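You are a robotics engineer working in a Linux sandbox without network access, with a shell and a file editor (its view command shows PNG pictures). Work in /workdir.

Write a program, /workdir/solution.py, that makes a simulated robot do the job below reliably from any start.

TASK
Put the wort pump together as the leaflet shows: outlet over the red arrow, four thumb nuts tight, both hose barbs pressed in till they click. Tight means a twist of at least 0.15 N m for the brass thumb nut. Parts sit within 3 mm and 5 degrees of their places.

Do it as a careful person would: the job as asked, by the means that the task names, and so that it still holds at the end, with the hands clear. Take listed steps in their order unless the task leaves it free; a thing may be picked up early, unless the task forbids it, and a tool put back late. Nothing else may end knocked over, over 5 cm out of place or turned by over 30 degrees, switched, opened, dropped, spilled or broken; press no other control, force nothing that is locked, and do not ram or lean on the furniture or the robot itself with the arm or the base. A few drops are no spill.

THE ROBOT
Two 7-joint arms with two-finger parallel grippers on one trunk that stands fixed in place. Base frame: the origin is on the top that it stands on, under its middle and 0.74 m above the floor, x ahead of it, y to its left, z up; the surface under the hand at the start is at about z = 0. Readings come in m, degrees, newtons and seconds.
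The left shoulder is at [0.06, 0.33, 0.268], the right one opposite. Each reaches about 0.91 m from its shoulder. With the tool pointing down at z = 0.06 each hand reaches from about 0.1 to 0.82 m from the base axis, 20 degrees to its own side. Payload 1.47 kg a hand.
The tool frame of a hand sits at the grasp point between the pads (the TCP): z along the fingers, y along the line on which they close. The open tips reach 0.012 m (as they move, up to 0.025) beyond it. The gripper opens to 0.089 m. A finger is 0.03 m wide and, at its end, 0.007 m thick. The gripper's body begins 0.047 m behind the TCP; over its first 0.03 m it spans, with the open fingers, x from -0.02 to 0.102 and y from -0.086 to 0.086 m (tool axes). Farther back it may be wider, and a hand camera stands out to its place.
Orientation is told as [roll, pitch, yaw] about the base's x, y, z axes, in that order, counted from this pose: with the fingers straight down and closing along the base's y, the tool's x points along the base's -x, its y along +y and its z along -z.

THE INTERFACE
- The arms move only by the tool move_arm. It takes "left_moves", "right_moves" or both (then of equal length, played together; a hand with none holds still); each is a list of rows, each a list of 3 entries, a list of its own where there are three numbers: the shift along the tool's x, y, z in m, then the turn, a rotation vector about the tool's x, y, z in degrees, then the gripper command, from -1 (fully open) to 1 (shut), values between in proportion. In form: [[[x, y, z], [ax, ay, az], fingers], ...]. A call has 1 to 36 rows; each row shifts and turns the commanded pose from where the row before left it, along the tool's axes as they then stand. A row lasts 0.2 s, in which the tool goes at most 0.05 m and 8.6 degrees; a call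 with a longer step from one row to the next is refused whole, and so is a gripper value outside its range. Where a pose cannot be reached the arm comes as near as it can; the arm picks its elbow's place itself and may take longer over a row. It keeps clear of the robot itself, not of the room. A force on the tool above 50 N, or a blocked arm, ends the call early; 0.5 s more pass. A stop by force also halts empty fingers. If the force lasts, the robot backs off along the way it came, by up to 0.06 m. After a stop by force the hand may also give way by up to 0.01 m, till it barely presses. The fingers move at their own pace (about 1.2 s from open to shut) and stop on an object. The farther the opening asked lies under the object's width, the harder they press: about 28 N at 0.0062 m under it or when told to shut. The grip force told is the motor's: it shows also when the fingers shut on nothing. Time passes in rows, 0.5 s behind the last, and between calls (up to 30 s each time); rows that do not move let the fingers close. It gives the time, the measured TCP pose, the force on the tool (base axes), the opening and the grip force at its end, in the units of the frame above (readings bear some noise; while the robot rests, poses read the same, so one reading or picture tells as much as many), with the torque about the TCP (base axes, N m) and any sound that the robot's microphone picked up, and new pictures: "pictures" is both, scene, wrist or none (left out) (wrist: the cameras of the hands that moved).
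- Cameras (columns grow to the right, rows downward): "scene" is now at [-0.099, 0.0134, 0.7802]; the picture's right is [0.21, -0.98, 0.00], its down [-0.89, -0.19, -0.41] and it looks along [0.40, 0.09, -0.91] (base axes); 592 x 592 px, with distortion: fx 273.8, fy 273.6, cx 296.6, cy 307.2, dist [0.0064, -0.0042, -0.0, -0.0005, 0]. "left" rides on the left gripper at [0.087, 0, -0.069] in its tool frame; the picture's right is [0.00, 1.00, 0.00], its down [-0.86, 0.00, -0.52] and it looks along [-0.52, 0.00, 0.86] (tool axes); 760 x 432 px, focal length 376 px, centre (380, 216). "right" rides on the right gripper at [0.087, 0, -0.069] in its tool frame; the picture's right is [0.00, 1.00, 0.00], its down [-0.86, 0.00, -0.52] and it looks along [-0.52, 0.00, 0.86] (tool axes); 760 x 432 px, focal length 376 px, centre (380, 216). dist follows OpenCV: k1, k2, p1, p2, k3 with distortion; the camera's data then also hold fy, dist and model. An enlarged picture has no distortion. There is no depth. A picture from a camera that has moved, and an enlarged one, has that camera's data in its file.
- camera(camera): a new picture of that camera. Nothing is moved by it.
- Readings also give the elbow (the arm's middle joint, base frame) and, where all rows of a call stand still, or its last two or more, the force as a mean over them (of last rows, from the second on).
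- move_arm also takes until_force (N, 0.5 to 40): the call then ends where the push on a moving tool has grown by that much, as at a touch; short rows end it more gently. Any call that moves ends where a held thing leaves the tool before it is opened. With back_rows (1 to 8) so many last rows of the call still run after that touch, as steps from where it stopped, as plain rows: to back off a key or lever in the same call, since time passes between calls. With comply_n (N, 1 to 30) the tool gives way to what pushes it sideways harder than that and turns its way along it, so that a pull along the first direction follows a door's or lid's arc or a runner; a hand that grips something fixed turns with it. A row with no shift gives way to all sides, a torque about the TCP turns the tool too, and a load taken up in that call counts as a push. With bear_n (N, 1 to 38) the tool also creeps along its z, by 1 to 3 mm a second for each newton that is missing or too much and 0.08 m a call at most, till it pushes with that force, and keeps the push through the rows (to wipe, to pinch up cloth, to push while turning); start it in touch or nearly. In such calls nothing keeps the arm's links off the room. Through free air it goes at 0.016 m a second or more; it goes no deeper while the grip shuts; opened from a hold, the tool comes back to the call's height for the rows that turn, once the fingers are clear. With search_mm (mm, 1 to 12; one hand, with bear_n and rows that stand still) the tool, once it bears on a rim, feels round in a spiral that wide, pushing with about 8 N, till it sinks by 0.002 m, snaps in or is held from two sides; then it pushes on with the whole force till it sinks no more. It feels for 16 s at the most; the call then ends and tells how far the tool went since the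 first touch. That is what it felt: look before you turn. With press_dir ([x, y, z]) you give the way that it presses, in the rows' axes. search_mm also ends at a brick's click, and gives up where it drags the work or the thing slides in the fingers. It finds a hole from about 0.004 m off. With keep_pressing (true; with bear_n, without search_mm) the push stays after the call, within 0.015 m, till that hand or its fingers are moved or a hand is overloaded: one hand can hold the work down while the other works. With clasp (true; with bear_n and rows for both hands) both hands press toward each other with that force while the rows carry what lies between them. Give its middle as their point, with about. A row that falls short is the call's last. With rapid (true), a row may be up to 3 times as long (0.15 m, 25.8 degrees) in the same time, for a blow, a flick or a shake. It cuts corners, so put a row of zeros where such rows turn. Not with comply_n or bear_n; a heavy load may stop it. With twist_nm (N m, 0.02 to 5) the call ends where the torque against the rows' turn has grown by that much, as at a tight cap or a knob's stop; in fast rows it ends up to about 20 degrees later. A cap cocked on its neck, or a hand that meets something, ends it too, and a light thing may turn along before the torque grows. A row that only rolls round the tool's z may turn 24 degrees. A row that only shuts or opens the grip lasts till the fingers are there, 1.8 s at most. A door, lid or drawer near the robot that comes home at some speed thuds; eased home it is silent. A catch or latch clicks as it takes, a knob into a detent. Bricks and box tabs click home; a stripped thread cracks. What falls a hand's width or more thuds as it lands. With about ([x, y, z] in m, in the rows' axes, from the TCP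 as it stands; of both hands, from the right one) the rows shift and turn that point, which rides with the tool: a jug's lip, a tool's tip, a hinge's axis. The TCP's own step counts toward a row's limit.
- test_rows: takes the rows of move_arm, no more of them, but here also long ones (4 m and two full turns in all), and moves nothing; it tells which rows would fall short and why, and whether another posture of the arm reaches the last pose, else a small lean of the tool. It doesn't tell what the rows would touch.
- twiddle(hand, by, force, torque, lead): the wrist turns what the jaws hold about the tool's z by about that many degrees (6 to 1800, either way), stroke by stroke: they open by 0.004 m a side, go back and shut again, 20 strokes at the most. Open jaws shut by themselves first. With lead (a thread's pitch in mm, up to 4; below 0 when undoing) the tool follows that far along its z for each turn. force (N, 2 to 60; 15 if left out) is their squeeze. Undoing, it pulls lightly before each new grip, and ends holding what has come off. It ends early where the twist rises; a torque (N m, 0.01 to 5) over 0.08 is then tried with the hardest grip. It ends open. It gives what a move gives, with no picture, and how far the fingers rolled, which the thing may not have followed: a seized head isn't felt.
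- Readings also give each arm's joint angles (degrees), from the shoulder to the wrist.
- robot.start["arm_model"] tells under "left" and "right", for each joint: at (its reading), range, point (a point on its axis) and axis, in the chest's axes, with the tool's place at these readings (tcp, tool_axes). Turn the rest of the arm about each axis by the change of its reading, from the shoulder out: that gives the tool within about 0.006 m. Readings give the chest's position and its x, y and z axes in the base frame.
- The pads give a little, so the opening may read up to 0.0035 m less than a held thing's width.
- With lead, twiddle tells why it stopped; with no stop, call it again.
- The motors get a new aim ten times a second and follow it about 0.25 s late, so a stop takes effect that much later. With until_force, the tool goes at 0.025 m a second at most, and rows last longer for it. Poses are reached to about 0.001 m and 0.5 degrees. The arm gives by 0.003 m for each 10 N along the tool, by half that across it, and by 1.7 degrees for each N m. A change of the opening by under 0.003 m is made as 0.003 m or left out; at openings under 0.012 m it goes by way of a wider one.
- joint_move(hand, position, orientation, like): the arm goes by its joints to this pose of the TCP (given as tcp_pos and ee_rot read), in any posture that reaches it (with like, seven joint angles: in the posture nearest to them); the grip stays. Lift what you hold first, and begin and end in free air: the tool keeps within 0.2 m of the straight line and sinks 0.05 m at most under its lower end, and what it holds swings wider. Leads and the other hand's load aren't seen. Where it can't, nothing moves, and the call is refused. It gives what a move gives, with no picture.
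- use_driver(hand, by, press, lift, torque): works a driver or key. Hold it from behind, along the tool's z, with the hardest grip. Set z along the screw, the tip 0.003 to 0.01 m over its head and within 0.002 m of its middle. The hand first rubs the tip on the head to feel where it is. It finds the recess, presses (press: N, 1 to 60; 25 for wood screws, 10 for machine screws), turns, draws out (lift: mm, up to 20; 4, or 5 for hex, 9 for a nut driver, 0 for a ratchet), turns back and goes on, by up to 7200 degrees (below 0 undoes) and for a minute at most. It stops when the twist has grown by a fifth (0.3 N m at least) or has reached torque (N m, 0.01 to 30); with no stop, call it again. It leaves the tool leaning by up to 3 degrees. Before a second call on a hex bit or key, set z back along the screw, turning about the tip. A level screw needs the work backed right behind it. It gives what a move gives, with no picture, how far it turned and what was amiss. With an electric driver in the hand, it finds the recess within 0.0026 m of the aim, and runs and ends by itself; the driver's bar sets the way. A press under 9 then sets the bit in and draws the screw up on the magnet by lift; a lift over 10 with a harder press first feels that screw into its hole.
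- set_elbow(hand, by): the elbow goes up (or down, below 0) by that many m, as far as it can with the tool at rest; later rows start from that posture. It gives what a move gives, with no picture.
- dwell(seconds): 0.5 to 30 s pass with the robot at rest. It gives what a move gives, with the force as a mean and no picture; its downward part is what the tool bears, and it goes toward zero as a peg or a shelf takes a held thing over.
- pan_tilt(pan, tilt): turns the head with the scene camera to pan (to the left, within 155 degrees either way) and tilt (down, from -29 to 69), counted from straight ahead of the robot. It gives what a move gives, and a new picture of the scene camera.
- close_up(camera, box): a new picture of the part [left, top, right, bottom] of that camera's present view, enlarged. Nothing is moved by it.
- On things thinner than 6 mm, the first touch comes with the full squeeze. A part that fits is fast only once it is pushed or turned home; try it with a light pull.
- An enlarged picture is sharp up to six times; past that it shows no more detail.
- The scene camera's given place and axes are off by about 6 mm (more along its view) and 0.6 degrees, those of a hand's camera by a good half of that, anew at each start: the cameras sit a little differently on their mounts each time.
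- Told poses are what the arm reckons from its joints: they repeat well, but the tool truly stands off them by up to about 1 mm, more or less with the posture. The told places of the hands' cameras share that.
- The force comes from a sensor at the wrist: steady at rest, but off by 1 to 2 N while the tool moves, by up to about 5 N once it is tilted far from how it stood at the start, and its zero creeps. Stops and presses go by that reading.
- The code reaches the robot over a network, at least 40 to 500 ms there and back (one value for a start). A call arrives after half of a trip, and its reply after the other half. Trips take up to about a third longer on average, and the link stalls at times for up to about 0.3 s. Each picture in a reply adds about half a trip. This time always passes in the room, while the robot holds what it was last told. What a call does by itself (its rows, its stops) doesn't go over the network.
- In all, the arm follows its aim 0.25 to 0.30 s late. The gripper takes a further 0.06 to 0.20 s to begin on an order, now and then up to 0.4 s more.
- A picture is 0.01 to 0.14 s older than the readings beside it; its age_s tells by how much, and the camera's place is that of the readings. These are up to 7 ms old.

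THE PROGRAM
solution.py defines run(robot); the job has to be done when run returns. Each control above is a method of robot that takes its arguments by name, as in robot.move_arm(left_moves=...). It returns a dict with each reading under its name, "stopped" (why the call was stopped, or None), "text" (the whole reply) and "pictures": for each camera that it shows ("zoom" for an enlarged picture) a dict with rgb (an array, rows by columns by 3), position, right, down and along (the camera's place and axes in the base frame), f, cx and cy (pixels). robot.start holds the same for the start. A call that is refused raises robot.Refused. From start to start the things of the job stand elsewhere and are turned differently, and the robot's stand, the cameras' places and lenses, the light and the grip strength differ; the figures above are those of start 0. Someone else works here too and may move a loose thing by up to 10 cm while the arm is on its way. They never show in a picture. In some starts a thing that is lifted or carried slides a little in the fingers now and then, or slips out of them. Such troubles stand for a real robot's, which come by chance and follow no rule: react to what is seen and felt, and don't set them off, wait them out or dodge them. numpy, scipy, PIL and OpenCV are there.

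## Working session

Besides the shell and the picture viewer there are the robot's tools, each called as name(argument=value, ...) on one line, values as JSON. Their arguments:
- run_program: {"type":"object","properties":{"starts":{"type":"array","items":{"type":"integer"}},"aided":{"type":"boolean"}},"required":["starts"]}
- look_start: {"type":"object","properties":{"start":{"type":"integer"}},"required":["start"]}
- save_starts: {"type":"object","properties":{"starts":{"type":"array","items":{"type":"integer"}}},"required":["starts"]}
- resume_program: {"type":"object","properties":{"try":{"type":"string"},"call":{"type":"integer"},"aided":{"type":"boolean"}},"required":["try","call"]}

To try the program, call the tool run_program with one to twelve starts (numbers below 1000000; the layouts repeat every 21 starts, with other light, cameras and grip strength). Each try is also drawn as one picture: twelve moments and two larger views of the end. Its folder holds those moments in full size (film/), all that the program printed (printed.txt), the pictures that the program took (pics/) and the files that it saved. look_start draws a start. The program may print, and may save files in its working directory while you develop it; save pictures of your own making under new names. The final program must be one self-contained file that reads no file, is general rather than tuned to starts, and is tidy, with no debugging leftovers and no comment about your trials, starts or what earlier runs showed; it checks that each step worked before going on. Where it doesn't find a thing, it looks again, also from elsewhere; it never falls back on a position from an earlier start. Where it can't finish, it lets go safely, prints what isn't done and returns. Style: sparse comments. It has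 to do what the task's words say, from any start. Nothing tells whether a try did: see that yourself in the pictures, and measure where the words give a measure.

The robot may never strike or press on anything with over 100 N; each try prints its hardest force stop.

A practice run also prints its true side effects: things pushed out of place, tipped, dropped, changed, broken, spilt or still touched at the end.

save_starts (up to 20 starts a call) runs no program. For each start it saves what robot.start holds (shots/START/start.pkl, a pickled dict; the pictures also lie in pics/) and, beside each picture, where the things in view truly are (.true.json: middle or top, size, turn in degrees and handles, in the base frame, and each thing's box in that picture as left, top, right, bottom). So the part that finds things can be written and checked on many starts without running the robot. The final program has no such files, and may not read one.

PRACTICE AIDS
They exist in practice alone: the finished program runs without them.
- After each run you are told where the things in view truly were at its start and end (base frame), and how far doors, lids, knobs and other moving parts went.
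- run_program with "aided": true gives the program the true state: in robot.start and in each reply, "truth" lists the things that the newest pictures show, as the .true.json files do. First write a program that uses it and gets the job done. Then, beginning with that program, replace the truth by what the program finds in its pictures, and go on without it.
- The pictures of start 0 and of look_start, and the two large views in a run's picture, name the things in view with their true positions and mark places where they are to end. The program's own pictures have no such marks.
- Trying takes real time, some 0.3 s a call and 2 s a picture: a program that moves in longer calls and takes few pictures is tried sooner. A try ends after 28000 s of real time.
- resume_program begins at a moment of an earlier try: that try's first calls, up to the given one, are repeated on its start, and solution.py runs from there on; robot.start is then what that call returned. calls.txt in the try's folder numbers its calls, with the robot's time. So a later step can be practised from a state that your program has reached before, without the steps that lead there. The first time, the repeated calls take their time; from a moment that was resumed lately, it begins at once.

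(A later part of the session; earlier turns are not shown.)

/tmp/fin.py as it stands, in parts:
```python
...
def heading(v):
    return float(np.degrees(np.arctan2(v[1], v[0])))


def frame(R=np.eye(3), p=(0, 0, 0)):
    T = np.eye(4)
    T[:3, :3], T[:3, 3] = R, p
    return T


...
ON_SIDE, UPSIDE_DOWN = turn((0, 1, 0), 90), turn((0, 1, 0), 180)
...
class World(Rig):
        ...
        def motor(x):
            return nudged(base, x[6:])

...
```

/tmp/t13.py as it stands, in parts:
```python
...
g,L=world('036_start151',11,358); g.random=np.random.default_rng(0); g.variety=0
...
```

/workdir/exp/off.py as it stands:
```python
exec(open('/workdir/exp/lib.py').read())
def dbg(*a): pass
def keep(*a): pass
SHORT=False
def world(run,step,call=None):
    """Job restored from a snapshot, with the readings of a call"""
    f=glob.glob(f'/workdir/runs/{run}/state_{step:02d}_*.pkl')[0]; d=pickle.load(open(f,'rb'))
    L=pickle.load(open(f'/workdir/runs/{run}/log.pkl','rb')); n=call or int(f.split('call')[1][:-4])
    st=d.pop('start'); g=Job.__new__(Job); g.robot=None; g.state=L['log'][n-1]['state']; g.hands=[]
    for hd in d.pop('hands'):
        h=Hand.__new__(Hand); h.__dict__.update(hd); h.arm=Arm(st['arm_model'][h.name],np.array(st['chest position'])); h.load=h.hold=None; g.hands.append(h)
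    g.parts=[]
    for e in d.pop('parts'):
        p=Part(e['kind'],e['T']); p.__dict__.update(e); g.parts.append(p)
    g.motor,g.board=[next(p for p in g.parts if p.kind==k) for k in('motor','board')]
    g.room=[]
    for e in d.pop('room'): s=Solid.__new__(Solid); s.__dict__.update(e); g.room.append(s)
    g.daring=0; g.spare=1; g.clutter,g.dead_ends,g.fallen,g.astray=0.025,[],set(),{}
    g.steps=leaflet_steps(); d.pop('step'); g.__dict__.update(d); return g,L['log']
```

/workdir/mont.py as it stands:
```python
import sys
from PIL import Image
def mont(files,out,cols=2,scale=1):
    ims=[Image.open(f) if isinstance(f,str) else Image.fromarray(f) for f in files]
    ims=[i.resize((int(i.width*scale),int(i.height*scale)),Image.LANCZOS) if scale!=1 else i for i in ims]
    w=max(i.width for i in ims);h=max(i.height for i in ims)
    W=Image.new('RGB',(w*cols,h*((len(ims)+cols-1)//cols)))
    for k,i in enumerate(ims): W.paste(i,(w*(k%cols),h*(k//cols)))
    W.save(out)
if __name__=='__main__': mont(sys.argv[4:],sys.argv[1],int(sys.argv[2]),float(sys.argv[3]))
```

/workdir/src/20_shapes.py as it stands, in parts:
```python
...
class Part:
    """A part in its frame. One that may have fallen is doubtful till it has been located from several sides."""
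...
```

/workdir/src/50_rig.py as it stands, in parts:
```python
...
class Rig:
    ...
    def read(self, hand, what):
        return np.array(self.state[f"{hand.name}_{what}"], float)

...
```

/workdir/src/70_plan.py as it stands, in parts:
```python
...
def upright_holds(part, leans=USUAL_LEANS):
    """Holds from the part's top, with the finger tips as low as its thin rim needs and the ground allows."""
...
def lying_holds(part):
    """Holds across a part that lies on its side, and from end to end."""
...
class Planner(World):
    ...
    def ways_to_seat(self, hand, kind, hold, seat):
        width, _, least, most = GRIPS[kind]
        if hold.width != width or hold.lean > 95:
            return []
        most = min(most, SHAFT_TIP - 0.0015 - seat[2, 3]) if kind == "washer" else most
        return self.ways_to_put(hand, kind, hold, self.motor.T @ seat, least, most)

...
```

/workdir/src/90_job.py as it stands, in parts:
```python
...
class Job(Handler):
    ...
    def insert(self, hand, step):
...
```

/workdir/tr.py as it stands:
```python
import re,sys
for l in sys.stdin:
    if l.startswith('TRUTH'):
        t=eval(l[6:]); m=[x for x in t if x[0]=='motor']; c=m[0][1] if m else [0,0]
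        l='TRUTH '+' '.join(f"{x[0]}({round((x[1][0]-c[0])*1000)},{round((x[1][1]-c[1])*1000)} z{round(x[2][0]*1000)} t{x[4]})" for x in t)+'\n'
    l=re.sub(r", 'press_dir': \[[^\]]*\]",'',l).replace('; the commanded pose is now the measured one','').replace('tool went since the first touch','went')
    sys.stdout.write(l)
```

```bash
cd /workdir; cat /tmp/t13.py | head -20; cat > /tmp/t16.py <<'E'
exec(open('/tmp/t13.py').read().split('for i in range')[0])
np.set_printoptions(linewidth=200,suppress=True)
for i in range(11,16):
    p=Part(g.steps[i].kind,g.motor.T@g.steps[i].rest); p.seat=g.steps[i].rest; g.parts.append(p)
st=g.steps[16]
p=Part(st.kind,g.motor.T@st.rest)
print('bases',[h.arm.base for h in g.hands], 'seat',p.T[:3,3], 'motor',g.motor.T[:3,3],heading(g.motor.T[:3,0]))
ly=Part(st.kind,frame(ON_SIDE,(0.4,0,0.011)))
for g.spare in (1,0):
  for name,holds in (('lying',list(lying_holds(ly))),('upright',list(upright_holds(Part(st.kind,frame(p=(0.4,0,0))))))):
    for hold in holds:
        r=[g.ways_to_seat(h,st.kind,hold,st.rest) for h in g.hands]
        if any(r): print(g.spare,name,round(hold.lean),round(hold.cost,2),(hold.T[:3,2]).round(2),[(len(w),round(w[0].merit,2)) if w else 0 for w in r])
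E
python /tmp/t16.py
```

```text
exec(open('/workdir/exp/off.py').read())
g,L=world('036_start151',11,358); g.random=np.random.default_rng(0); g.variety=0
for h in g.hands: h.aim=g.pose(h)
for i in range(11,15):
    nut=Part('nut',g.motor.T@g.steps[i].rest); nut.seat=g.steps[i].rest; g.parts.append(nut)
    balls = hand_balls(NUT_OPEN, GRIPS["nut"][0]); balls[:3, 3] += 0.008
    point = apply(g.motor.T, (*nut.seat[:2, 3], NUT_TIPS + tip_reach(GRIPS["nut"][0])))
    print(point.round(3),[np.linalg.norm((point-h.arm.base)[:2]).round(3) for h in g.hands]); solids=g.solids()+[TABLE]
    for hand in g.hands:
        ways=g.ways_from_above(hand,point,balls); print(hand.name,len(ways),[round(heading(w.tool[:3,0])) for w in ways])
        if ways and i==11:
            sweep=np.array([w.postures[1] for w in ways])
            for roll in (0,12,24,36,48):
                sweep,reached=hand.arm.solve(np.array([w.tool for w in ways])@frame(yawed(roll)),sweep)
                l,f,s=g.leeway(hand,sweep,balls,solids); print(roll,reached.all(),l.round(3),f.round(3),s.round())
    try: w,span=g.screwing_plan(nut); print(w.hand.name,span)
    except Setback as e: print(e)
bases [array([0.06, 0.33, 0.  ]), array([ 0.06, -0.33,  0.  ])] seat [0.16031318 0.2528842  0.10567033] motor [ 0.20481806  0.21019435 -0.00002329] 136.48765801524826
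1 lying 25 0.2 [-0.42  0.   -0.91] [(6, np.float64(0.42)), (3, np.float64(0.49))]
1 upright 12 0.14 [-0.21  0.   -0.98] [(5, np.float64(0.45)), 0]
1 upright 25 0.3 [-0.42  0.   -0.91] [(8, np.float64(0.6)), 0]
1 upright 40 0.48 [ 0.64  0.   -0.77] [(7, np.float64(0.61)), 0]
1 upright 47 0.56 [ 0.73  0.   -0.68] [(5, np.float64(0.56)), 0]
1 upright 55 0.66 [ 0.82  0.   -0.57] [(4, np.float64(0.57)), (1, np.float64(0.5))]
0 lying 25 0.2 [-0.42  0.   -0.91] [(6, np.float64(0.42)), (6, np.float64(0.49))]
0 upright 12 0.14 [-0.21  0.   -0.98] [(5, np.float64(0.45)), (5, np.float64(0.63))]
0 upright 25 0.3 [-0.42  0.   -0.91] [(8, np.float64(0.6)), (8, np.float64(0.69))]
0 upright 40 0.48 [ 0.64  0.   -0.77] [(7, np.float64(0.61)), (9, np.float64(0.61))]
0 upright 47 0.56 [ 0.73  0.   -0.68] [(5, np.float64(0.56)), (4, np.float64(0.6))]
0 upright 55 0.66 [ 0.82  0.   -0.57] [(4, np.float64(0.57)), (2, np.float64(0.51))]
```

```bash
cd /workdir; cat src/10_kin.py; cat src/30_space.py
```

```text
import copy
from contextlib import contextmanager, suppress
from dataclasses import dataclass
from itertools import product

import cv2
import numpy as np
from scipy.optimize import least_squares
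from scipy.sparse.csgraph import dijkstra
from scipy.spatial.transform import Rotation

HANDS = ("left", "right")
UP = np.array([0.0, 0.0, 1.0])
FINGERS_DOWN = np.diag([-1.0, 1.0, -1.0])
CAMERA_AT = np.array([0.087, 0.0, -0.069])
CAMERA_LOOK = np.array([-0.5183, 0.0, 0.8552])
FULL_OPEN = 0.089


# ---------------------------------------------------------------- geometry

def unit(v):
    v = np.asarray(v, float)
    return v / np.maximum(np.linalg.norm(v, axis=-1, keepdims=True), 1e-12)


def wrap(degrees, period=360.0):
    return (degrees + period / 2) % period - period / 2


def turn(axis, degrees):
    return Rotation.from_rotvec(np.radians(degrees) * unit(axis)).as_matrix()


def yawed(degrees):
    c, s = np.cos(np.radians(degrees)), np.sin(np.radians(degrees))
    return np.array([[c, -s, 0], [s, c, 0], [0, 0, 1.0]])


def heading(v):
    return float(np.degrees(np.arctan2(v[1], v[0])))


def frame(R=np.eye(3), p=(0, 0, 0)):
    T = np.eye(4)
    T[:3, :3], T[:3, 3] = R, p
    return T


def shifted(T, by):
    return frame(T[:3, :3], T[:3, 3] + by)


def apply(T, points):
    return np.asarray(points, float) @ T[:3, :3].T + T[:3, 3]


def inverse(T):
    return frame(T[:3, :3].T, -T[:3, :3].T @ T[:3, 3])


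def angle_between(A, B):
    return float(np.degrees(np.arccos(np.clip((np.trace(A[:3, :3].T @ B[:3, :3]) - 1) / 2, -1, 1))))


def tool_axes(yaw, lean=0.0):
    """Fingers down; a positive lean lifts the camera's side of the hand."""
    return yawed(yaw) @ FINGERS_DOWN @ turn((0, 1, 0), lean)


def tip_reach(width):
    """How far the finger tips stand out beyond the TCP at this opening."""
    return float(np.sqrt(0.055 ** 2 - (width / 2 - 0.0085) ** 2) - 0.0295)


# ---------------------------------------------------------------- kinematics

class Arm:
    """Batched forward and inverse kinematics from the robot's own arm model."""

    def __init__(self, model, chest):
        self.at = np.array(model["at"], float)
        self.low, self.high = np.array(model["range"], float).T
        self.points = np.array(model["point"], float) + chest
        self.axes = unit(model["axis"])
        u, _, vt = np.linalg.svd(np.array(model["tool_axes"], float).T)
        self.tool = frame(u @ vt, np.array(model["tcp"]) + chest)
        self.base = self.points[0] * [1, 1, 0]
        self.sense = np.sign(self.axes[0, 2])
        self.cross = np.array([np.cross(np.eye(3), a) for a in self.axes])

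    def forward(self, q):
        """Joint points, joint axes and tool frames for joint angles of shape (n, 7)."""
        delta = np.radians(np.atleast_2d(q) - self.at)
        n = len(delta)
        R, t = np.tile(np.eye(3), (n, 1, 1)), np.zeros((n, 3))
        points, axes = np.empty((n, 7, 3)), np.empty((n, 7, 3))
        for i, K in enumerate(self.cross):
            points[:, i], axes[:, i] = R @ self.points[i] + t, R @ self.axes[i]
            a = delta[:, i, None, None]
            R = R @ (np.eye(3) + np.sin(a) * K + (1 - np.cos(a)) * (K @ K))
            t = points[:, i] - R @ self.points[i]
        T = np.tile(np.eye(4), (n, 1, 1))
        T[:, :3, :3], T[:, :3, 3] = R @ self.tool[:3, :3], R @ self.tool[:3, 3] + t
        return points, axes, T

    def solve(self, goals, q, locked=None, rounds=25):
        """Joint angles near q for each goal frame, and which of them reach it."""
        q = np.array(q, float)
        live = np.arange(len(q))
        reached = np.zeros(len(q), bool)
        for _ in range(rounds):
            points, axes, T = self.forward(q[live])
            spin = Rotation.from_matrix(goals[live, :3, :3] @ T[:, :3, :3].transpose(0, 2, 1)).as_rotvec()
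            error = np.hstack([goals[live, :3, 3] - T[:, :3, 3], 0.3 * spin])
            size = np.linalg.norm(error, axis=1)
            J = np.concatenate([np.cross(axes, T[:, None, :3, 3] - points), 0.3 * axes], 2)
            if locked is not None:
                J[:, locked] = 0
            damping = (1e-5 + 0.05 * size ** 2)[:, None, None] * np.eye(6)
            step = np.degrees(J @ np.linalg.solve(J.transpose(0, 2, 1) @ J + damping, error[..., None]))[..., 0]
            step *= np.minimum(1, 25 / (np.abs(step).max(1, keepdims=True) + 1e-9))
            q[live] = np.clip(q[live] + step, self.low + 1, self.high - 1)
            reached[live] = size < 3e-4
            live = live[size >= 3e-4]
            if not len(live):
                break
        return q, reached

    def postures(self, goals, swivels):
        """Elbow-up solutions for each goal and each swivel of the upper arm: (goal index, angles)."""
        index = np.repeat(np.arange(len(goals)), len(swivels))
        goals = np.asarray(goals)[index]
        wrist = goals[:, :3, 3] - 0.247 * goals[:, :3, 2] - self.base
        reach = np.hypot(wrist[:, 0], wrist[:, 1])
        q = np.zeros((len(goals), 7))
        q[:, 2] = np.tile(swivels, len(goals) // len(swivels))
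        q[:, 0] = self.sense * np.degrees(np.arctan2(wrist[:, 1], wrist[:, 0])) - 0.8 * q[:, 2]
        q[:, 1] = np.interp(reach, (0.2, 0.45, 0.7), (-35, 5, 55))
        q[:, 3] = np.interp(reach, (0.2, 0.45, 0.7), (160, 125, 55))
        q[:, 5] = 180 - q[:, 3] - q[:, 1]
        q = np.clip(q, self.low + 1, self.high - 1)
        _, axes, T = self.forward(q)
        sine = (np.cross(T[:, :3, 1], goals[:, :3, 1]) * axes[:, 6]).sum(1)
        q[:, 6] = np.degrees(np.arctan2(sine, (T[:, :3, 1] * goals[:, :3, 1]).sum(1)))
        q, reached = self.solve(goals, q, locked=2)
        return index[reached], q[reached]


# ---------------------------------------------------------------- free space

BENCH = (0.85, 1.2)
LEAFLET_WIDTH, LEAFLET_SLANT, LEAFLET_LEAN = 0.42, 0.30, 25.0
TABLE = box((-3, -3, -1), (3, 3, 0))
SELF_BERTH, CAMERA_BERTH = 0.027, 0.006
CAMERA_MAST = [post(0.056, 0, 0.07, margin=0.004), box((-0.1, -0.03, 0.07), (0.07, 0.03, 0.112), 0.003),
               post(0.038, 0.07, 0.125, x=-0.092, margin=0.003),
               Solid(frame(turn((0, 1, 0), -13), (-0.085, 0, 0.45)), (0.034, 0.018, 0.37), margin=0.004),
               box((-0.2, -0.08, 0.72), (-0.05, 0.08, 0.9))]


def hand_balls(width, shut_to=None):
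    """Balls (x, y, z, radius) in the tool frame that fill the gripper and its camera."""
    h, tip = width / 2, tip_reach(shut_to or width)
    balls = [(0, 0, -0.14, 0.046), (0.093, 0, -0.086, 0.028), (0.06, 0, -0.105, 0.018), (-0.046, 0, -0.106, 0.022)]
    for s in (1, -1):
        balls += [(x, s * (h + 0.0035), tip - z, 0.004)
                  for x in (-0.011, -0.004, 0.004, 0.011) for z in (0.004, 0.012)]
        balls += [(x, s * (h + 0.008), tip - z, 0.009) for x in (-0.008, 0.008) for z in (0.026, 0.039)]
        balls += [(x, s * (h + 0.011), tip - 0.055, 0.013) for x in (-0.006, 0.006)]
        balls += [(0, s * (0.045 + 0.65 * h), -0.057, 0.018), (0, s * 0.026, -0.074, 0.035),
                  (0, s * 0.018, -0.11, 0.041), (-0.049, s * 0.008, -0.088, 0.015), (0, s * 0.045, -0.168, 0.013)]
    return np.array(balls)


def finger_solids(tool, width):
    h, tip = width / 2, tip_reach(width)
    solids = []
    for s in (1, -1):
        for thick, z0, z1 in ((0.008, tip - 0.02, tip), (0.019, tip - 0.07, tip - 0.016)):
            y0, y1 = sorted((s * (h + 0.001), s * (h + thick)))
            solids.append(box((-0.015, y0, z0), (0.015, y1, z1), 0.0008).at(tool))
    return solids


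def placed_balls(tools, balls):
    tools = np.asarray(tools)
    return np.einsum("nij,mj->nmi", tools[:, :3, :3], balls[:, :3]) + tools[:, None, :3, 3]


def link_balls(arm, q):
    """Centres (n, m, 3) and radii of balls along the links, the column and upper arm first; and the tool frames."""
    points, axes, tools = arm.forward(q)
    shoulder, upper, elbow, wrist, flange = (points[:, i] for i in (0, 2, 3, 4, 6))
    fore = wrist + axes[:, 4] * ((elbow - wrist) * axes[:, 4]).sum(1, keepdims=True)
    knuckle = flange - 0.097 * tools[:, :3, 2]
    bulge = 0.07 * arm.sense * axes[:, 1]
    balls = [(shoulder * (1, 1, k), r) for k, r in ((0.0, 0.064), (0.25, 0.054), (0.5, 0.054), (0.75, 0.054))]
    balls += [(shoulder, 0.058), (shoulder + bulge, 0.062)]
    balls += [(shoulder + (upper - shoulder) * k + bulge * b, 0.056) for k, b in ((0.3, 0.95), (0.5, 0.25), (0.75, 0))]
    balls += [(elbow + s * 0.045 * axes[:, 3], 0.056) for s in (1, -1)]
    balls += [(fore + (wrist - fore) * k, 0.05) for k in (0.05, 0.25, 0.45, 0.65, 0.83)]
    balls += [(wrist + s * 0.025 * axes[:, 5], 0.048) for s in (1, -1)]
    balls += [(knuckle, 0.048), ((knuckle + flange) / 2, 0.042)]
    return np.stack([b[0] for b in balls], 1), np.array([b[1] for b in balls]), tools


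def gap_to_solids(centres, radii, solids):
    """Least gap between each row of balls and any of the solids."""
    gap = np.full(len(centres), 0.2)
    flat = centres.reshape(-1, 3)
    floor = (centres[..., 2] - radii).min(0)
    for solid in solids:
        top = solid.T[2, 3] + np.abs(solid.T[2, :3]) @ solid.half + solid.margin
        near = floor < top + 0.06
        if len(flat) and near.any():
            gap = np.minimum(gap, (solid.distance(centres[:, near]) - radii[near]).min(1))
    return gap


def gap_between(centres, radii, others, other_radii):
    square = ((centres ** 2).sum(-1)[:, :, None] + (others ** 2).sum(-1)[:, None, :]
              - 2 * centres @ others.transpose(0, 2, 1))
    return (np.sqrt(np.maximum(square, 0)) - radii[:, None] - other_radii).min((1, 2))


def arm_balls(arm, q, balls):
    links, radii, tools = link_balls(arm, q)
    return np.hstack([links, placed_balls(tools, balls)]), np.r_[radii, balls[:, 3]]


def arm_gaps(arm, q, balls, solids, other):
    """For each posture the gaps of the links and those of the hand: to the solids, the other arm and its own arm."""
    links, radii, tools = link_balls(arm, q)
    hand = placed_balls(tools, balls)
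    link_gaps = [gap_to_solids(links[:, 4:], radii[4:], solids),
                 gap_between(links[:, 4:], radii[4:], *other) - SELF_BERTH / 2,
                 gap_between(links[:, -4:], radii[-4:], links[:, :7], radii[:7]) + 0.012]
    hand_gaps = [gap_to_solids(hand[:, some], balls[some, 3], solids) for some in (slice(-1), slice(-1, None))]
    for centres, sizes in (other, (links[:, :9], radii[:9])):
        berths = np.tile(SELF_BERTH * (np.arange(len(sizes)) > 0), (len(balls), 1))
        berths[balls[:, 0] > 0.05, 1:4] = CAMERA_BERTH
        hand_gaps.append(gap_between(hand, balls[:, 3], centres, sizes + berths))
    return np.transpose(link_gaps), np.transpose(hand_gaps)


def scattered_postures(arm, ends, rng):
    """Postures above the two ends, and folded ones between them."""
    tools = arm.forward(ends)[2]
    offsets = np.c_[rng.normal(0, 0.06, (60, 2)), rng.uniform(0.01, 0.22, 60)]
    goals = np.array([shifted(tools[i % 2], d) for i, d in enumerate(offsets)])
    near, reached = arm.solve(goals, ends[np.arange(60) % 2])
    free = ends[0] + rng.uniform(-0.2, 1.2, (260, 7)) * (ends[1] - ends[0])
    free[:, 0] += rng.normal(0, 25, 260)
    free[:, 1], free[:, 3] = rng.uniform(-60, 15, 260), rng.uniform(85, 150, 260)
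    free[:, 4] *= 0.5
    free[:, 5] = 180 - free[:, 1] - free[:, 3]
    return np.clip(np.vstack([near[reached], free]), arm.low + 3, arm.high - 3)


def linking_postures(arm, ends, allowed, rng):
    """A chain of small moves between the two ends, found by growing a tree from each; empty if they do not meet."""
    trees, shares = [[[end]] for end in ends], np.linspace(0, 1, 13)[1:, None]
    for side in np.arange(50) % 2:
        mine, other = trees[side], trees[1 - side]
        tips = np.array([path[-1] for path in mine])
        met = [other[k] for k in rng.integers(len(other) // 2, len(other), 16)]
        sources = [np.argmin(np.linalg.norm(tips - path[-1], axis=1)) for path in met]
        sources += list(rng.integers(len(mine), size=32))
        strays = tips[sources[16:]] + rng.normal(0, 25, (32, 7)) * (rng.random((32, 7)) < 0.35)
        moves = np.vstack([[path[-1] for path in met], np.clip(strays, arm.low + 3, arm.high - 3)]) - tips[sources]
        lengths = np.maximum(np.abs(moves).max(1) / 36, 1)
        q = tips[sources, None] + shares * (moves / lengths[:, None])[:, None]
        for k, steps in enumerate(np.cumprod(allowed(q.reshape(-1, 7)).reshape(-1, 12), 1).sum(1)):
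            if k < 16 and steps == 12 and lengths[k] == 1:
                return np.array(mine[sources[k]] + met[k])
            if steps > 2:
                mine.append(mine[sources[k]] + [q[k, steps - 1 if steps == 12 else steps - 2]])
    return np.zeros((0, 7))


def find_route(arm, start, goal, gaps, wanted, rng):
    """Postures that lead from start to goal by straight joint moves with room to spare, or None."""
    ends = np.array([start, goal], float)
    end_gaps = gaps(ends)

    def allowed(q):
        away = np.abs(q[:, None] - ends).max(2, keepdims=True)
        return (gaps(q) >= np.minimum(wanted, (np.minimum(end_gaps, wanted) - 0.004 + 0.0007 * away).min(1))).all(1)

    def passable(a, b):
        return allowed(np.linspace(a, b, max(3, int(np.abs(b - a).max() / 3) + 2))).all()

    def by_way_of(stops):
        nodes, checked = np.vstack([ends, stops]), set()
        heights = arm.forward(nodes)[2][:, 2, 3]
        length = (np.linalg.norm((nodes[:, None] - nodes) * (1, 1, 0.6, 1, 0.5, 0.5, 0.3), axis=2)
                  + 80 * np.abs(heights[:, None] + heights))
        for _ in range(400):
            total, before = dijkstra(length, indices=0, return_predecessors=True)
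            if not np.isfinite(total[1]):
                break
            path = [1]
            while path[0]:
                path.insert(0, before[path[0]])
            for a, b in zip(path, path[1:]):
                if (a, b) not in checked and not passable(nodes[a], nodes[b]):
                    length[a, b] = length[b, a] = np.inf
                    break
                checked.add((a, b))
            else:
                return list(nodes[path[1:]])
        return None

    if passable(*ends):
        return [ends[1]]
    stops = scattered_postures(arm, ends, rng)
    return (by_way_of(stops[(gaps(stops) > np.minimum(wanted, end_gaps.min(0) + 0.01)).all(1)][:140])
            or by_way_of(linking_postures(arm, ends, allowed, rng)))
```

```bash
cd /workdir; cat /tmp/s.sh; grep -n "=== step\|SETBACK\|^located\|^plan\|^room" runs/036_start157/out.txt | sed -n '/step 15/,$p' | cut -c1-190
```

```text
#!/bin/bash
# s.sh RUN from to [width]
sed -n $2,$3p /workdir/runs/$1/out.txt | sed 's/\(left\|right\) joints allow[^/]*//; s/the force on the tool changed by as much as was asked; the commanded pose now lies on the row.s line, as far along as the tool got/FORCE/; s/ t[0-9.]* r[0-9]* / /; s/, .box.: [^}]*//; s/.until_force.: /uf/' | python /workdir/tr.py | grep -v "close_up\|camera {" | cut -c1-${4:-190}
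643:=== step 15 blue barb real 1362
644:plan blue barb [ 0.297 -0.094  0.011] 90 left lean 90 merit -0.35 True
665:plan blue barb [0.379 0.016 0.011] 90 left lean 35 merit 1.38 False
716:=== step 16 red barb real 1544
717:plan red barb [ 0.045 -0.177  0.011] 90 left lean 78 merit 0.25 True
732:SETBACK the red barb has left the left hand 
744:located red barb 0.93 0.72 [ 0.194  -0.0977  0.0398] 90 -68
745:plan red barb [ 0.194 -0.098  0.039] 90 right lean 45 merit 1.09 False
758:SETBACK the right hand did not get where it should 
769:located red barb 0.88 0.73 [ 0.194  -0.0977  0.0396] 90 -68
770:plan red barb [ 0.194 -0.098  0.039] 90 right lean 75 merit 0.94 False
783:SETBACK the right hand did not get where it should 
793:located red barb 0.95 0.79 [ 0.1941 -0.0976  0.0393] 89 -68
794:plan red barb [ 0.194 -0.098  0.039] 90 right lean 35 merit 0.81 False
801:SETBACK the right arm refused a move: it found no way there; nothing moved 
802:plan red barb [ 0.194 -0.098  0.039] 90 right lean 25 merit 1.09 False
809:SETBACK the right arm refused a move: it found no way there; nothing moved 
810:plan red barb [ 0.194 -0.098  0.039] 90 right lean 25 merit 1.05 False
824:SETBACK the right hand did not get where it should 
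838:located red barb 0.92 0.75 [ 0.1939 -0.0975  0.0395] 90 -68
839:plan red barb [ 0.194 -0.097  0.039] 90 right lean 45 merit 0.85 False
853:SETBACK the right hand did not get where it should 
864:located red barb 0.97 0.83 [ 0.194  -0.0972  0.0396] 90 -68
865:plan red barb [ 0.194 -0.097  0.039] 90 left lean 90 merit 0.8 False
878:SETBACK the left hand did not get where it should 
889:located red barb 1.0 0.84 [ 0.194  -0.0972  0.0397] 90 -68
890:plan red barb [ 0.194 -0.097  0.039] 90 right lean 75 merit 0.86 False
903:SETBACK the right hand did not get where it should 
906:    snapshot(g,i); dbg('=== step',i,s.kind,'real',round(_tm.time()-_T0)); g.do(s); tell()
```

```bash
cd /workdir; grep -n "=== step\|SETBACK\|^located\|^room" runs/036_start153/out.txt | cut -c1-190;  echo; grep -n "=== step\|SETBACK\|^located\|^room" runs/036_start158/out.txt | cut -c1-190 | grep -B1 -A0 "SETB"
```

```text
39:=== step 0 housing real 118
85:=== step 1 shaft real 211
119:=== step 2 washer real 271
154:=== step 3 impeller real 333
187:=== step 4 washer real 397
222:=== step 5 seal real 456
254:=== step 6 sleeve real 513
270:SETBACK the jaws did not close on the sleeve 
281:located sleeve 1.05 0.71 [0.3899 0.1935 0.0103] 3 47
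292:located sleeve 1.19 0.57 [0.3655 0.2653 0.0096] 1 2
321:=== step 7 sleeve real 672
355:=== step 8 sleeve real 742
391:=== step 9 sleeve real 810
427:=== step 10 cover real 909
468:=== step 11 nut real 1022
520:=== step 12 nut real 1162
572:=== step 13 nut real 1297
574:SETBACK no free way for the right arm 
582:SETBACK the right arm refused a move: it found no way there; nothing moved 
587:SETBACK no free way for the right arm 
637:=== step 14 nut real 1548
641:SETBACK no free way for the right arm 
645:SETBACK no free way for the right arm 
649:SETBACK no free way for the right arm 
653:SETBACK no free way for the right arm 
657:SETBACK no free way for the right arm 
675:SETBACK no free way for the right arm 
718:located nut 1.06 0.61 [0.258  0.1663 0.1348] 2 -68
735:=== step 15 blue barb real 2056
797:=== step 16 red barb real 2244

286:=== step 7 sleeve real 619
301:SETBACK the jaws did not close on the sleeve 
--
657:=== step 15 blue barb real 1532
710:SETBACK the blue barb does not go down to its seat 
744:SETBACK the blue barb does not go down to its seat 
807:=== step 16 red barb real 2809
840:SETBACK the right arm refused a move: it found no way there; nothing moved 
850:SETBACK the right arm refused a move: it found no way there; nothing moved 
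```

```bash
cd /workdir; /tmp/s.sh 036_start157 716 830 230; tail -12 runs/036_start157/out.txt | cut -c1-200
```

```text
=== step 16 red barb real 1544
plan red barb [ 0.045 -0.177  0.011] 90 left lean 78 merit 0.25 True
   523 joint r [0.2017, -0.1876, 0.4557] [-0.1, 0.0, 112.1] F [0.3, -0.8, 0.2] w 0.0276 0.0  
   524 joint l [0.0589, -0.1866, 0.1007] [-8.2, -12.1, -70.2] F [0.1, -0.9, -0.4] w 0.0308 0.1  
   526 move_ l [0.0582, -0.1867, 0.1009] [-8.2, -12.1, -70.1] F [0.2, -0.6, -0.4] w 0.0227 0.2  
measure red barb 0.77 [ 0.0527 -0.1995  0.011 ] 108.5
   528 move_ l [0.0578, -0.1922, 0.0807] [-8.3, -12.0, -69.7] F [0.4, -0.8, -0.3] w 0.0227 0.1  
   529 move_ l [0.0559, -0.1994, 0.052] [-8.3, -12.0, -69.7] F [0.1, -0.6, -0.4] w 0.0227 0.1 {uf7} 
   530 move_ l [0.0566, -0.1998, 0.0337] [-8.3, -12.0, -69.7] F [0.0, -0.5, -0.5] w 0.0227 0.1 {uf7} 
   531 move_ l [0.0565, -0.1998, 0.0337] [-8.3, -12.0, -69.7] F [0.1, -0.4, -0.4] w 0.0133 28.0  
   532 move_ l [0.0566, -0.1995, 0.0517] [-8.2, -12.0, -69.7] F [0.2, -0.5, -0.8] w 0.0133 28.1 {uf14} 
   533 move_ l [0.0598, -0.187, 0.0998] [-8.2, -12.0, -69.7] F [0.0, -0.8, -0.7] w 0.0133 27.7  
   534 move_ l [0.2517, -0.1113, 0.1332] [-3.3, -11.1, -13.3] F [0.2, -0.5, -0.9] w 0.0 19.8  / stopped in row 9 (left hand): the held thing left the tool
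   535 dwell {'seconds': 0.5} 
SETBACK the red barb has left the left hand 
   536 joint l [0.401, 0.1335, 0.3192] [1.5, -11.8, 30.7] F [-0.3, -0.5, -0.9] w 0.0 22.0  
   537 joint l [0.2613, 0.33, 0.4554] [-0.3, 0.0, 66.8] F [0.1, -0.4, -0.6] w 0.0 22.2  
   538 joint r [0.2095, -0.0771, 0.2084] [0.4, 30.1, 120.1] F [-0.3, -1.4, -0.3] w 0.0276 0.1  
   540 joint r [0.2534, -0.2784, 0.4555] [0.0, 0.0, 75.0] F [0.4, -1.2, 0.6] w 0.0276 0.1  
   541 joint l [0.2107, -0.0976, 0.1187] [0.2, 15.2, -0.1] F [0.1, -0.5, -0.4] w 0.0 22.9  
   543 joint l [0.1943, -0.1231, 0.1166] [0.0, -15.1, 90.1] F [-0.1, -0.1, -0.8] w 0.0 22.7  
   545 joint l [0.2194, -0.0975, 0.1162] [0.0, -14.9, 179.9] F [-0.2, -0.3, -0.5] w 0.0 22.6  
located red barb 0.93 0.72 [ 0.194  -0.0977  0.0398] 90 -68
plan red barb [ 0.194 -0.098  0.039] 90 right lean 45 merit 1.09 False
   547 joint l [0.2614, 0.33, 0.4557] [0.4, 0.1, -126.6] F [0.0, -0.3, -0.7] w 0.0 23.4  
   548 joint r [0.2092, -0.1374, 0.112] [-0.1, 44.8, -68.3] F [-0.2, -0.8, -0.4] w 0.0276 0.1  
   550 move_ r [0.2092, -0.1373, 0.1121] [-0.1, 44.8, -68.3] F [-0.1, -0.7, -0.3] w 0.0315 0.0  
measure red barb 0.85 [ 0.186  -0.0769  0.039 ] -67.9
   552 move_ r [0.205, -0.1247, 0.098] [-0.1, 44.8, -68.3] F [0.2, -0.8, -0.1] w 0.0315 0.1  
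   553 move_ r [0.1976, -0.1041, 0.0763] [-0.1, 44.8, -67.8] F [-0.2, -1.0, -0.2] w 0.0315 0.1 {uf7} 
   554 move_ r [0.1976, -0.1038, 0.0643] [-0.1, 44.8, -67.8] F [-0.5, -0.9, 0.5] w 0.0315 0.1 {uf7} / stopped in row 5 (right hand): FORCE
   555 move_ r [0.1975, -0.1038, 0.0643] [-0.1, 44.8, -67.8] F [-0.6, -0.5, 0.6] w 0.0315 0.1  
   556 move_ r [0.1971, -0.1057, 0.0761] [0.0, 45.2, -68.3] F [-0.3, -0.7, 0.1] w 0.0315 0.0  
   557 move_ r [0.2109, -0.1388, 0.112] [0.1, 45.2, -68.2] F [0.1, -0.9, -0.2] w 0.0315 0.0  
SETBACK the right hand did not get where it should 
   558 joint r [0.2342, -0.2295, 0.4555] [0.1, 0.2, -30.2] F [-0.4, -1.0, -0.2] w 0.0315 0.0  
   559 joint l [0.364, 0.1062, 0.3004] [-1.0, -3.1, 126.8] F [-0.3, -0.5, -0.9] w 0.0 22.2  
   560 joint l [0.1697, -0.1044, 0.1157] [0.0, -15.1, 14.8] F [-0.6, -0.2, -1.1] w 0.0 22.6  
   562 joint r [0.2549, -0.2779, 0.4553] [-0.1, 0.3, -45.1] F [-0.2, -1.2, -0.4] w 0.0315 0.1  
   563 joint l [0.2991, -0.0973, 0.0993] [-4.7, -1.6, 94.4] F [0.1, -0.4, -0.7] w 0.0 23.0  
   564 joint l [0.2011, -0.1224, 0.1165] [-0.1, -14.8, 105.0] F [-0.2, -0.4, -0.7] w 0.0 22.3  
   566 joint l [0.2193, -0.0914, 0.1166] [-0.2, -15.0, -164.8] F [0.0, -0.7, -0.9] w 0.0 23.3  
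located red barb 0.88 0.73 [ 0.194  -0.0977  0.0396] 90 -68
plan red barb [ 0.194 -0.098  0.039] 90 right lean 75 merit 0.94 False
   568 joint l [0.2612, 0.3298, 0.456] [0.4, 0.0, -114.3] F [-0.3, -0.6, -0.6] w 0.0 22.9  
   569 joint r [0.2039, -0.1208, 0.1246] [-0.2, 15.1, -68.3] F [0.2, -0.8, -0.2] w 0.0315 0.0  
   571 move_ r [0.204, -0.1208, 0.1247] [-0.2, 15.2, -68.3] F [0.2, -0.9, -0.3] w 0.0315 0.0  
measure red barb 0.86 [ 0.186  -0.0768  0.039 ] -67.9
   573 move_ r [0.2017, -0.1164, 0.1054] [0.0, 15.0, -67.8] F [-0.5, -0.8, 0.3] w 0.0315 0.0  
   574 move_ r [0.1992, -0.1089, 0.0766] [0.1, 14.9, -67.7] F [-0.1, -1.1, -0.3] w 0.0315 0.0 {uf7} 
   575 move_ r [0.1995, -0.1088, 0.0616] [0.0, 14.9, -67.8] F [-0.5, -1.6, 1.2] w 0.0315 0.1 {uf7} / stopped in row 5 (right hand): FORCE
   576 move_ r [0.1995, -0.1088, 0.0617] [0.1, 14.9, -67.7] F [-0.4, -1.5, 1.0] w 0.0315 0.6  
   577 move_ r [0.1983, -0.1091, 0.0765] [0.1, 14.9, -67.7] F [0.2, -0.9, -0.4] w 0.0315 0.1  
   578 move_ r [0.2036, -0.121, 0.1249] [0.2, 15.0, -67.8] F [-0.1, -0.9, 0.1] w 0.0315 0.0  
SETBACK the right hand did not get where it should 
   579 joint r [0.2616, -0.3303, 0.4557] [0.1, 0.1, -101.7] F [-0.6, -0.5, -0.3] w 0.0315 0.1  
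   580 joint l [0.3718, 0.1151, 0.2964] [-8.4, 1.6, 95.0] F [-0.2, -0.4, -0.8] w 0.0 22.4  
   581 joint l [0.1818, -0.0763, 0.1165] [0.1, -15.0, -60.1] F [-0.1, -0.3, -1.1] w 0.0 22.6  
   583 joint r [0.2548, -0.2775, 0.4555] [0.0, -0.3, -86.8] F [-0.1, -0.8, -0.3] w 0.0315 0.2  
   584 joint l [0.2013, -0.1228, 0.1162] [0.1, -15.1, 105.0] F [-0.6, -0.4, -1.3] w 0.0 22.5  
   586 joint l [0.219, -0.0915, 0.1166] [-0.2, -15.0, -164.8] F [0.0, -0.5, -0.8] w 0.0 22.5  
located red barb 0.95 0.79 [ 0.1941 -0.0976  0.0393] 89 -68
plan red barb [ 0.194 -0.098  0.039] 90 right lean 35 merit 0.81 False
   588 joint l [0.2617, 0.3303, 0.4553] [0.3, 0.1, -114.6] F [0.1, -0.9, -1.0] w 0.0 22.5  
   REFUSED joint_move it found no way there; nothing moved
   589 joint r [0.2599, -0.1533, 0.3042] [0.7, 33.4, -63.5] F [-0.5, -1.1, -0.2] w 0.0315 0.1  
   REFUSED joint_move it found no way there; nothing moved
   590 joint r [0.2345, -0.1121, 0.2332] [3.9, 46.9, -60.8] F [0.1, -0.7, 0.1] w 0.0315 0.1  
   REFUSED joint_move it found no way there; nothing moved
SETBACK the right arm refused a move: it found no way there; nothing moved 
plan red barb [ 0.194 -0.098  0.039] 90 right lean 25 merit 1.09 False
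   591 joint r [0.1645, -0.1297, 0.114] [10.2, 29.0, -2.0] F [-0.2, -1.0, 0.1] w 0.0315 0.0  
   REFUSED joint_move it found no way there; nothing moved
   592 joint r [0.1252, -0.1243, 0.0853] [5.5, 54.4, -30.2] F [-0.1, -1.1, -0.5] w 0.0315 0.0  
   REFUSED joint_move it found no way there; nothing moved
   593 joint r [0.1134, -0.1109, 0.0858] [-5.7, 65.4, -53.0] F [-0.5, -1.0, -0.3] w 0.0315 0.1  
   REFUSED joint_move it found no way there; nothing moved
SETBACK the right arm refused a move: it found no way there; nothing moved 
plan red barb [ 0.194 -0.098  0.039] 90 right lean 25 merit 1.05 False
   594 joint r [0.1917, -0.0548, 0.2463] [0.1, 64.9, -68.1] F [-0.4, -0.7, 0.3] w 0.0315 0.1  
   595 joint r [0.2122, -0.167, 0.1236] [-0.5, 65.2, -68.8] F [-0.5, -0.6, 0.0] w 0.0315 0.1  
   596 joint r [0.217, -0.1545, 0.0942] [0.1, 65.1, -68.2] F [0.1, -1.0, 0.3] w 0.0315 0.0  
   598 move_ r [0.217, -0.1547, 0.0943] [0.1, 65.0, -68.2] F [0.1, -1.0, 0.3] w 0.0315 0.1  
measure red barb 0.8 [ 0.1859 -0.077   0.039 ] -67.7
   600 move_ r [0.2103, -0.1379, 0.0855] [0.1, 65.0, -67.6] F [-0.6, -0.7, -0.1] w 0.0315 0.0  
   601 move_ r [0.2007, -0.1122, 0.0721] [0.2, 65.0, -67.6] F [-0.2, -0.7, -0.1] w 0.0315 0.0 {uf7} 
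   602 move_ r [0.2009, -0.1127, 0.06] [0.2, 65.1, -67.7] F [-0.2, -0.5, 1.0] w 0.0315 0.2 {uf7} / stopped in row 5 (right hand): FORCE
   603 move_ r [0.2008, -0.1127, 0.06] [0.2, 65.0, -67.6] F [0.3, -0.4, 0.7] w 0.0315 0.0  
   604 move_ r [0.1994, -0.1122, 0.0723] [0.1, 64.9, -67.7] F [-0.1, -0.5, -0.4] w 0.0315 0.1  
   605 move_ r [0.2173, -0.1543, 0.0936] [0.3, 64.9, -67.7] F [0.0, -0.5, -0.2] w 0.0315 0.1  
SETBACK the right hand did not get where it should 
   REFUSED joint_move it found no way there; nothing moved
   606 joint r [0.2012, -0.1339, 0.11] [-0.9, 64.9, -68.7] F [0.0, -0.9, -0.4] w 0.0315 0.1  
   607 joint r [0.1837, -0.1164, 0.122] [0.2, 64.9, -67.7] F [-0.3, -1.0, -0.3] w 0.0315 0.0  
   608 joint r [0.2078, -0.1318, 0.3566] [12.1, 13.7, -30.4] F [-0.4, -0.7, -0.4] w 0.0315 0.1  
   609 joint r [0.2348, -0.2297, 0.4556] [0.0, 0.3, -29.8] F [0.3, -0.7, 0.2] w 0.0315 0.1  
   610 joint l [0.2326, -0.0836, 0.1481] [-1.7, -2.0, 59.4] F [0.2, -0.3, -0.8] w 0.0 22.8  
  File "solution.py", line 2395, in fetch
    self.take(part, way)
    ~~~~~~~~~^^^^^^^^^^^
  File "solution.py", line 2151, in take
    self.glide(hand, shifted(tool, -0.0008 * UP * (part.kind == "washer")), 0.004, touch=0.002)
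    ~~~~~~~~~~^^^^^^^^^^^^^^^^^^^^^^^^^^^^^^^^^^^^^^^^^^^^^^^^^^^^^^^^^^^^^^^^^^^^^^^^^^^^^^^^^
  File "solution.py", line 1150, in glide
    raise Setback(f"the {hand.name} hand did not get where it should")
<run_path>.Setback: the right hand did not get where it should

mounts [array([-2.11,  0.45, -4.54]), array([-2.55, -0.88, -0.79])]
real 2024 cpu 234
```

```bash
cd /workdir; ls runs/036_start157/ov | tail -12; ls runs/036_start157; python - <<'E'
import glob,sys
sys.path.insert(0,'/workdir')
from mont import mont
f=sorted(glob.glob('/workdir/runs/036_start157/ov/*measure*'))[-6:]
mont(f,'/tmp/m.png',3,0.6)
E
grep -n "board" runs/036_start157/out.txt | head
```

```text
617_locate0.jpg
617_locate1.jpg
617_locate2.jpg
623_measure.jpg
639_locate0.jpg
639_locate1.jpg
639_locate2.jpg
644_measure.jpg
660_locate0.jpg
660_locate1.jpg
660_locate2.jpg
665_measure.jpg
calls.txt
film
film.png
log.pkl
out.txt
ov
pics
printed.txt
solution.py
state_00_call28.pkl
state_01_call61.pkl
state_02_call83.pkl
state_03_call107.pkl
state_04_call132.pkl
state_05_call155.pkl
state_06_call176.pkl
state_07_call218.pkl
state_08_call241.pkl
state_09_call264.pkl
state_10_call290.pkl
state_11_call316.pkl
state_12_call347.pkl
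state_13_call383.pkl
state_14_call423.pkl
state_15_call464.pkl
state_16_call522.pkl
23:board right 0.88 [ 0.1702 -0.1276  0.    ]
30:board again [-0.001  0.     0.   ]
37:[('motor', [0.256, 0.083, 0.065], 0.71), ('board', [0.17, -0.128, 0.014], 0.88), ('sleeve', [0.544, 0.344, 0.009], 0.91), ('housing', [0.638, 0.213, 0.025], 0.78), ('cover', [0.419, 0.295, 0.014], 0.78), ('nut', [0.414, 0.025, 0.008], 0.92), ('sleeve', [0.386, -0.018, 0.009], 0.88), ('blue barb', [0.297, -0.094, 0.011], np.float64(0.49)), ('seal', [0.176, -0.078, 0.039], 0.75), ('nut', [0.081, -0.24, 0.008], 0.92), ('washer', [0.12, -0.177, 0.038], 0.88), ('washer', [0.081, -0.138, 0.038], 0.88), ('nut', [-0.032, -0.14, 0.008], 0.72), ('shaft', [0.158, -0.215, 0.028], 0.55), ('red barb', [0.045, -0.178, 0.011], 0.47), ('sleeve', [0.344, 0.241, 0.009], 0.94), ('nut', [0.164, 0.17, 0.008], 0.93), ('sleeve', [0.115, 0.024, 0.009], 0.93), ('impeller', [0.064, 0.101, 0.011], 0.79)]
```

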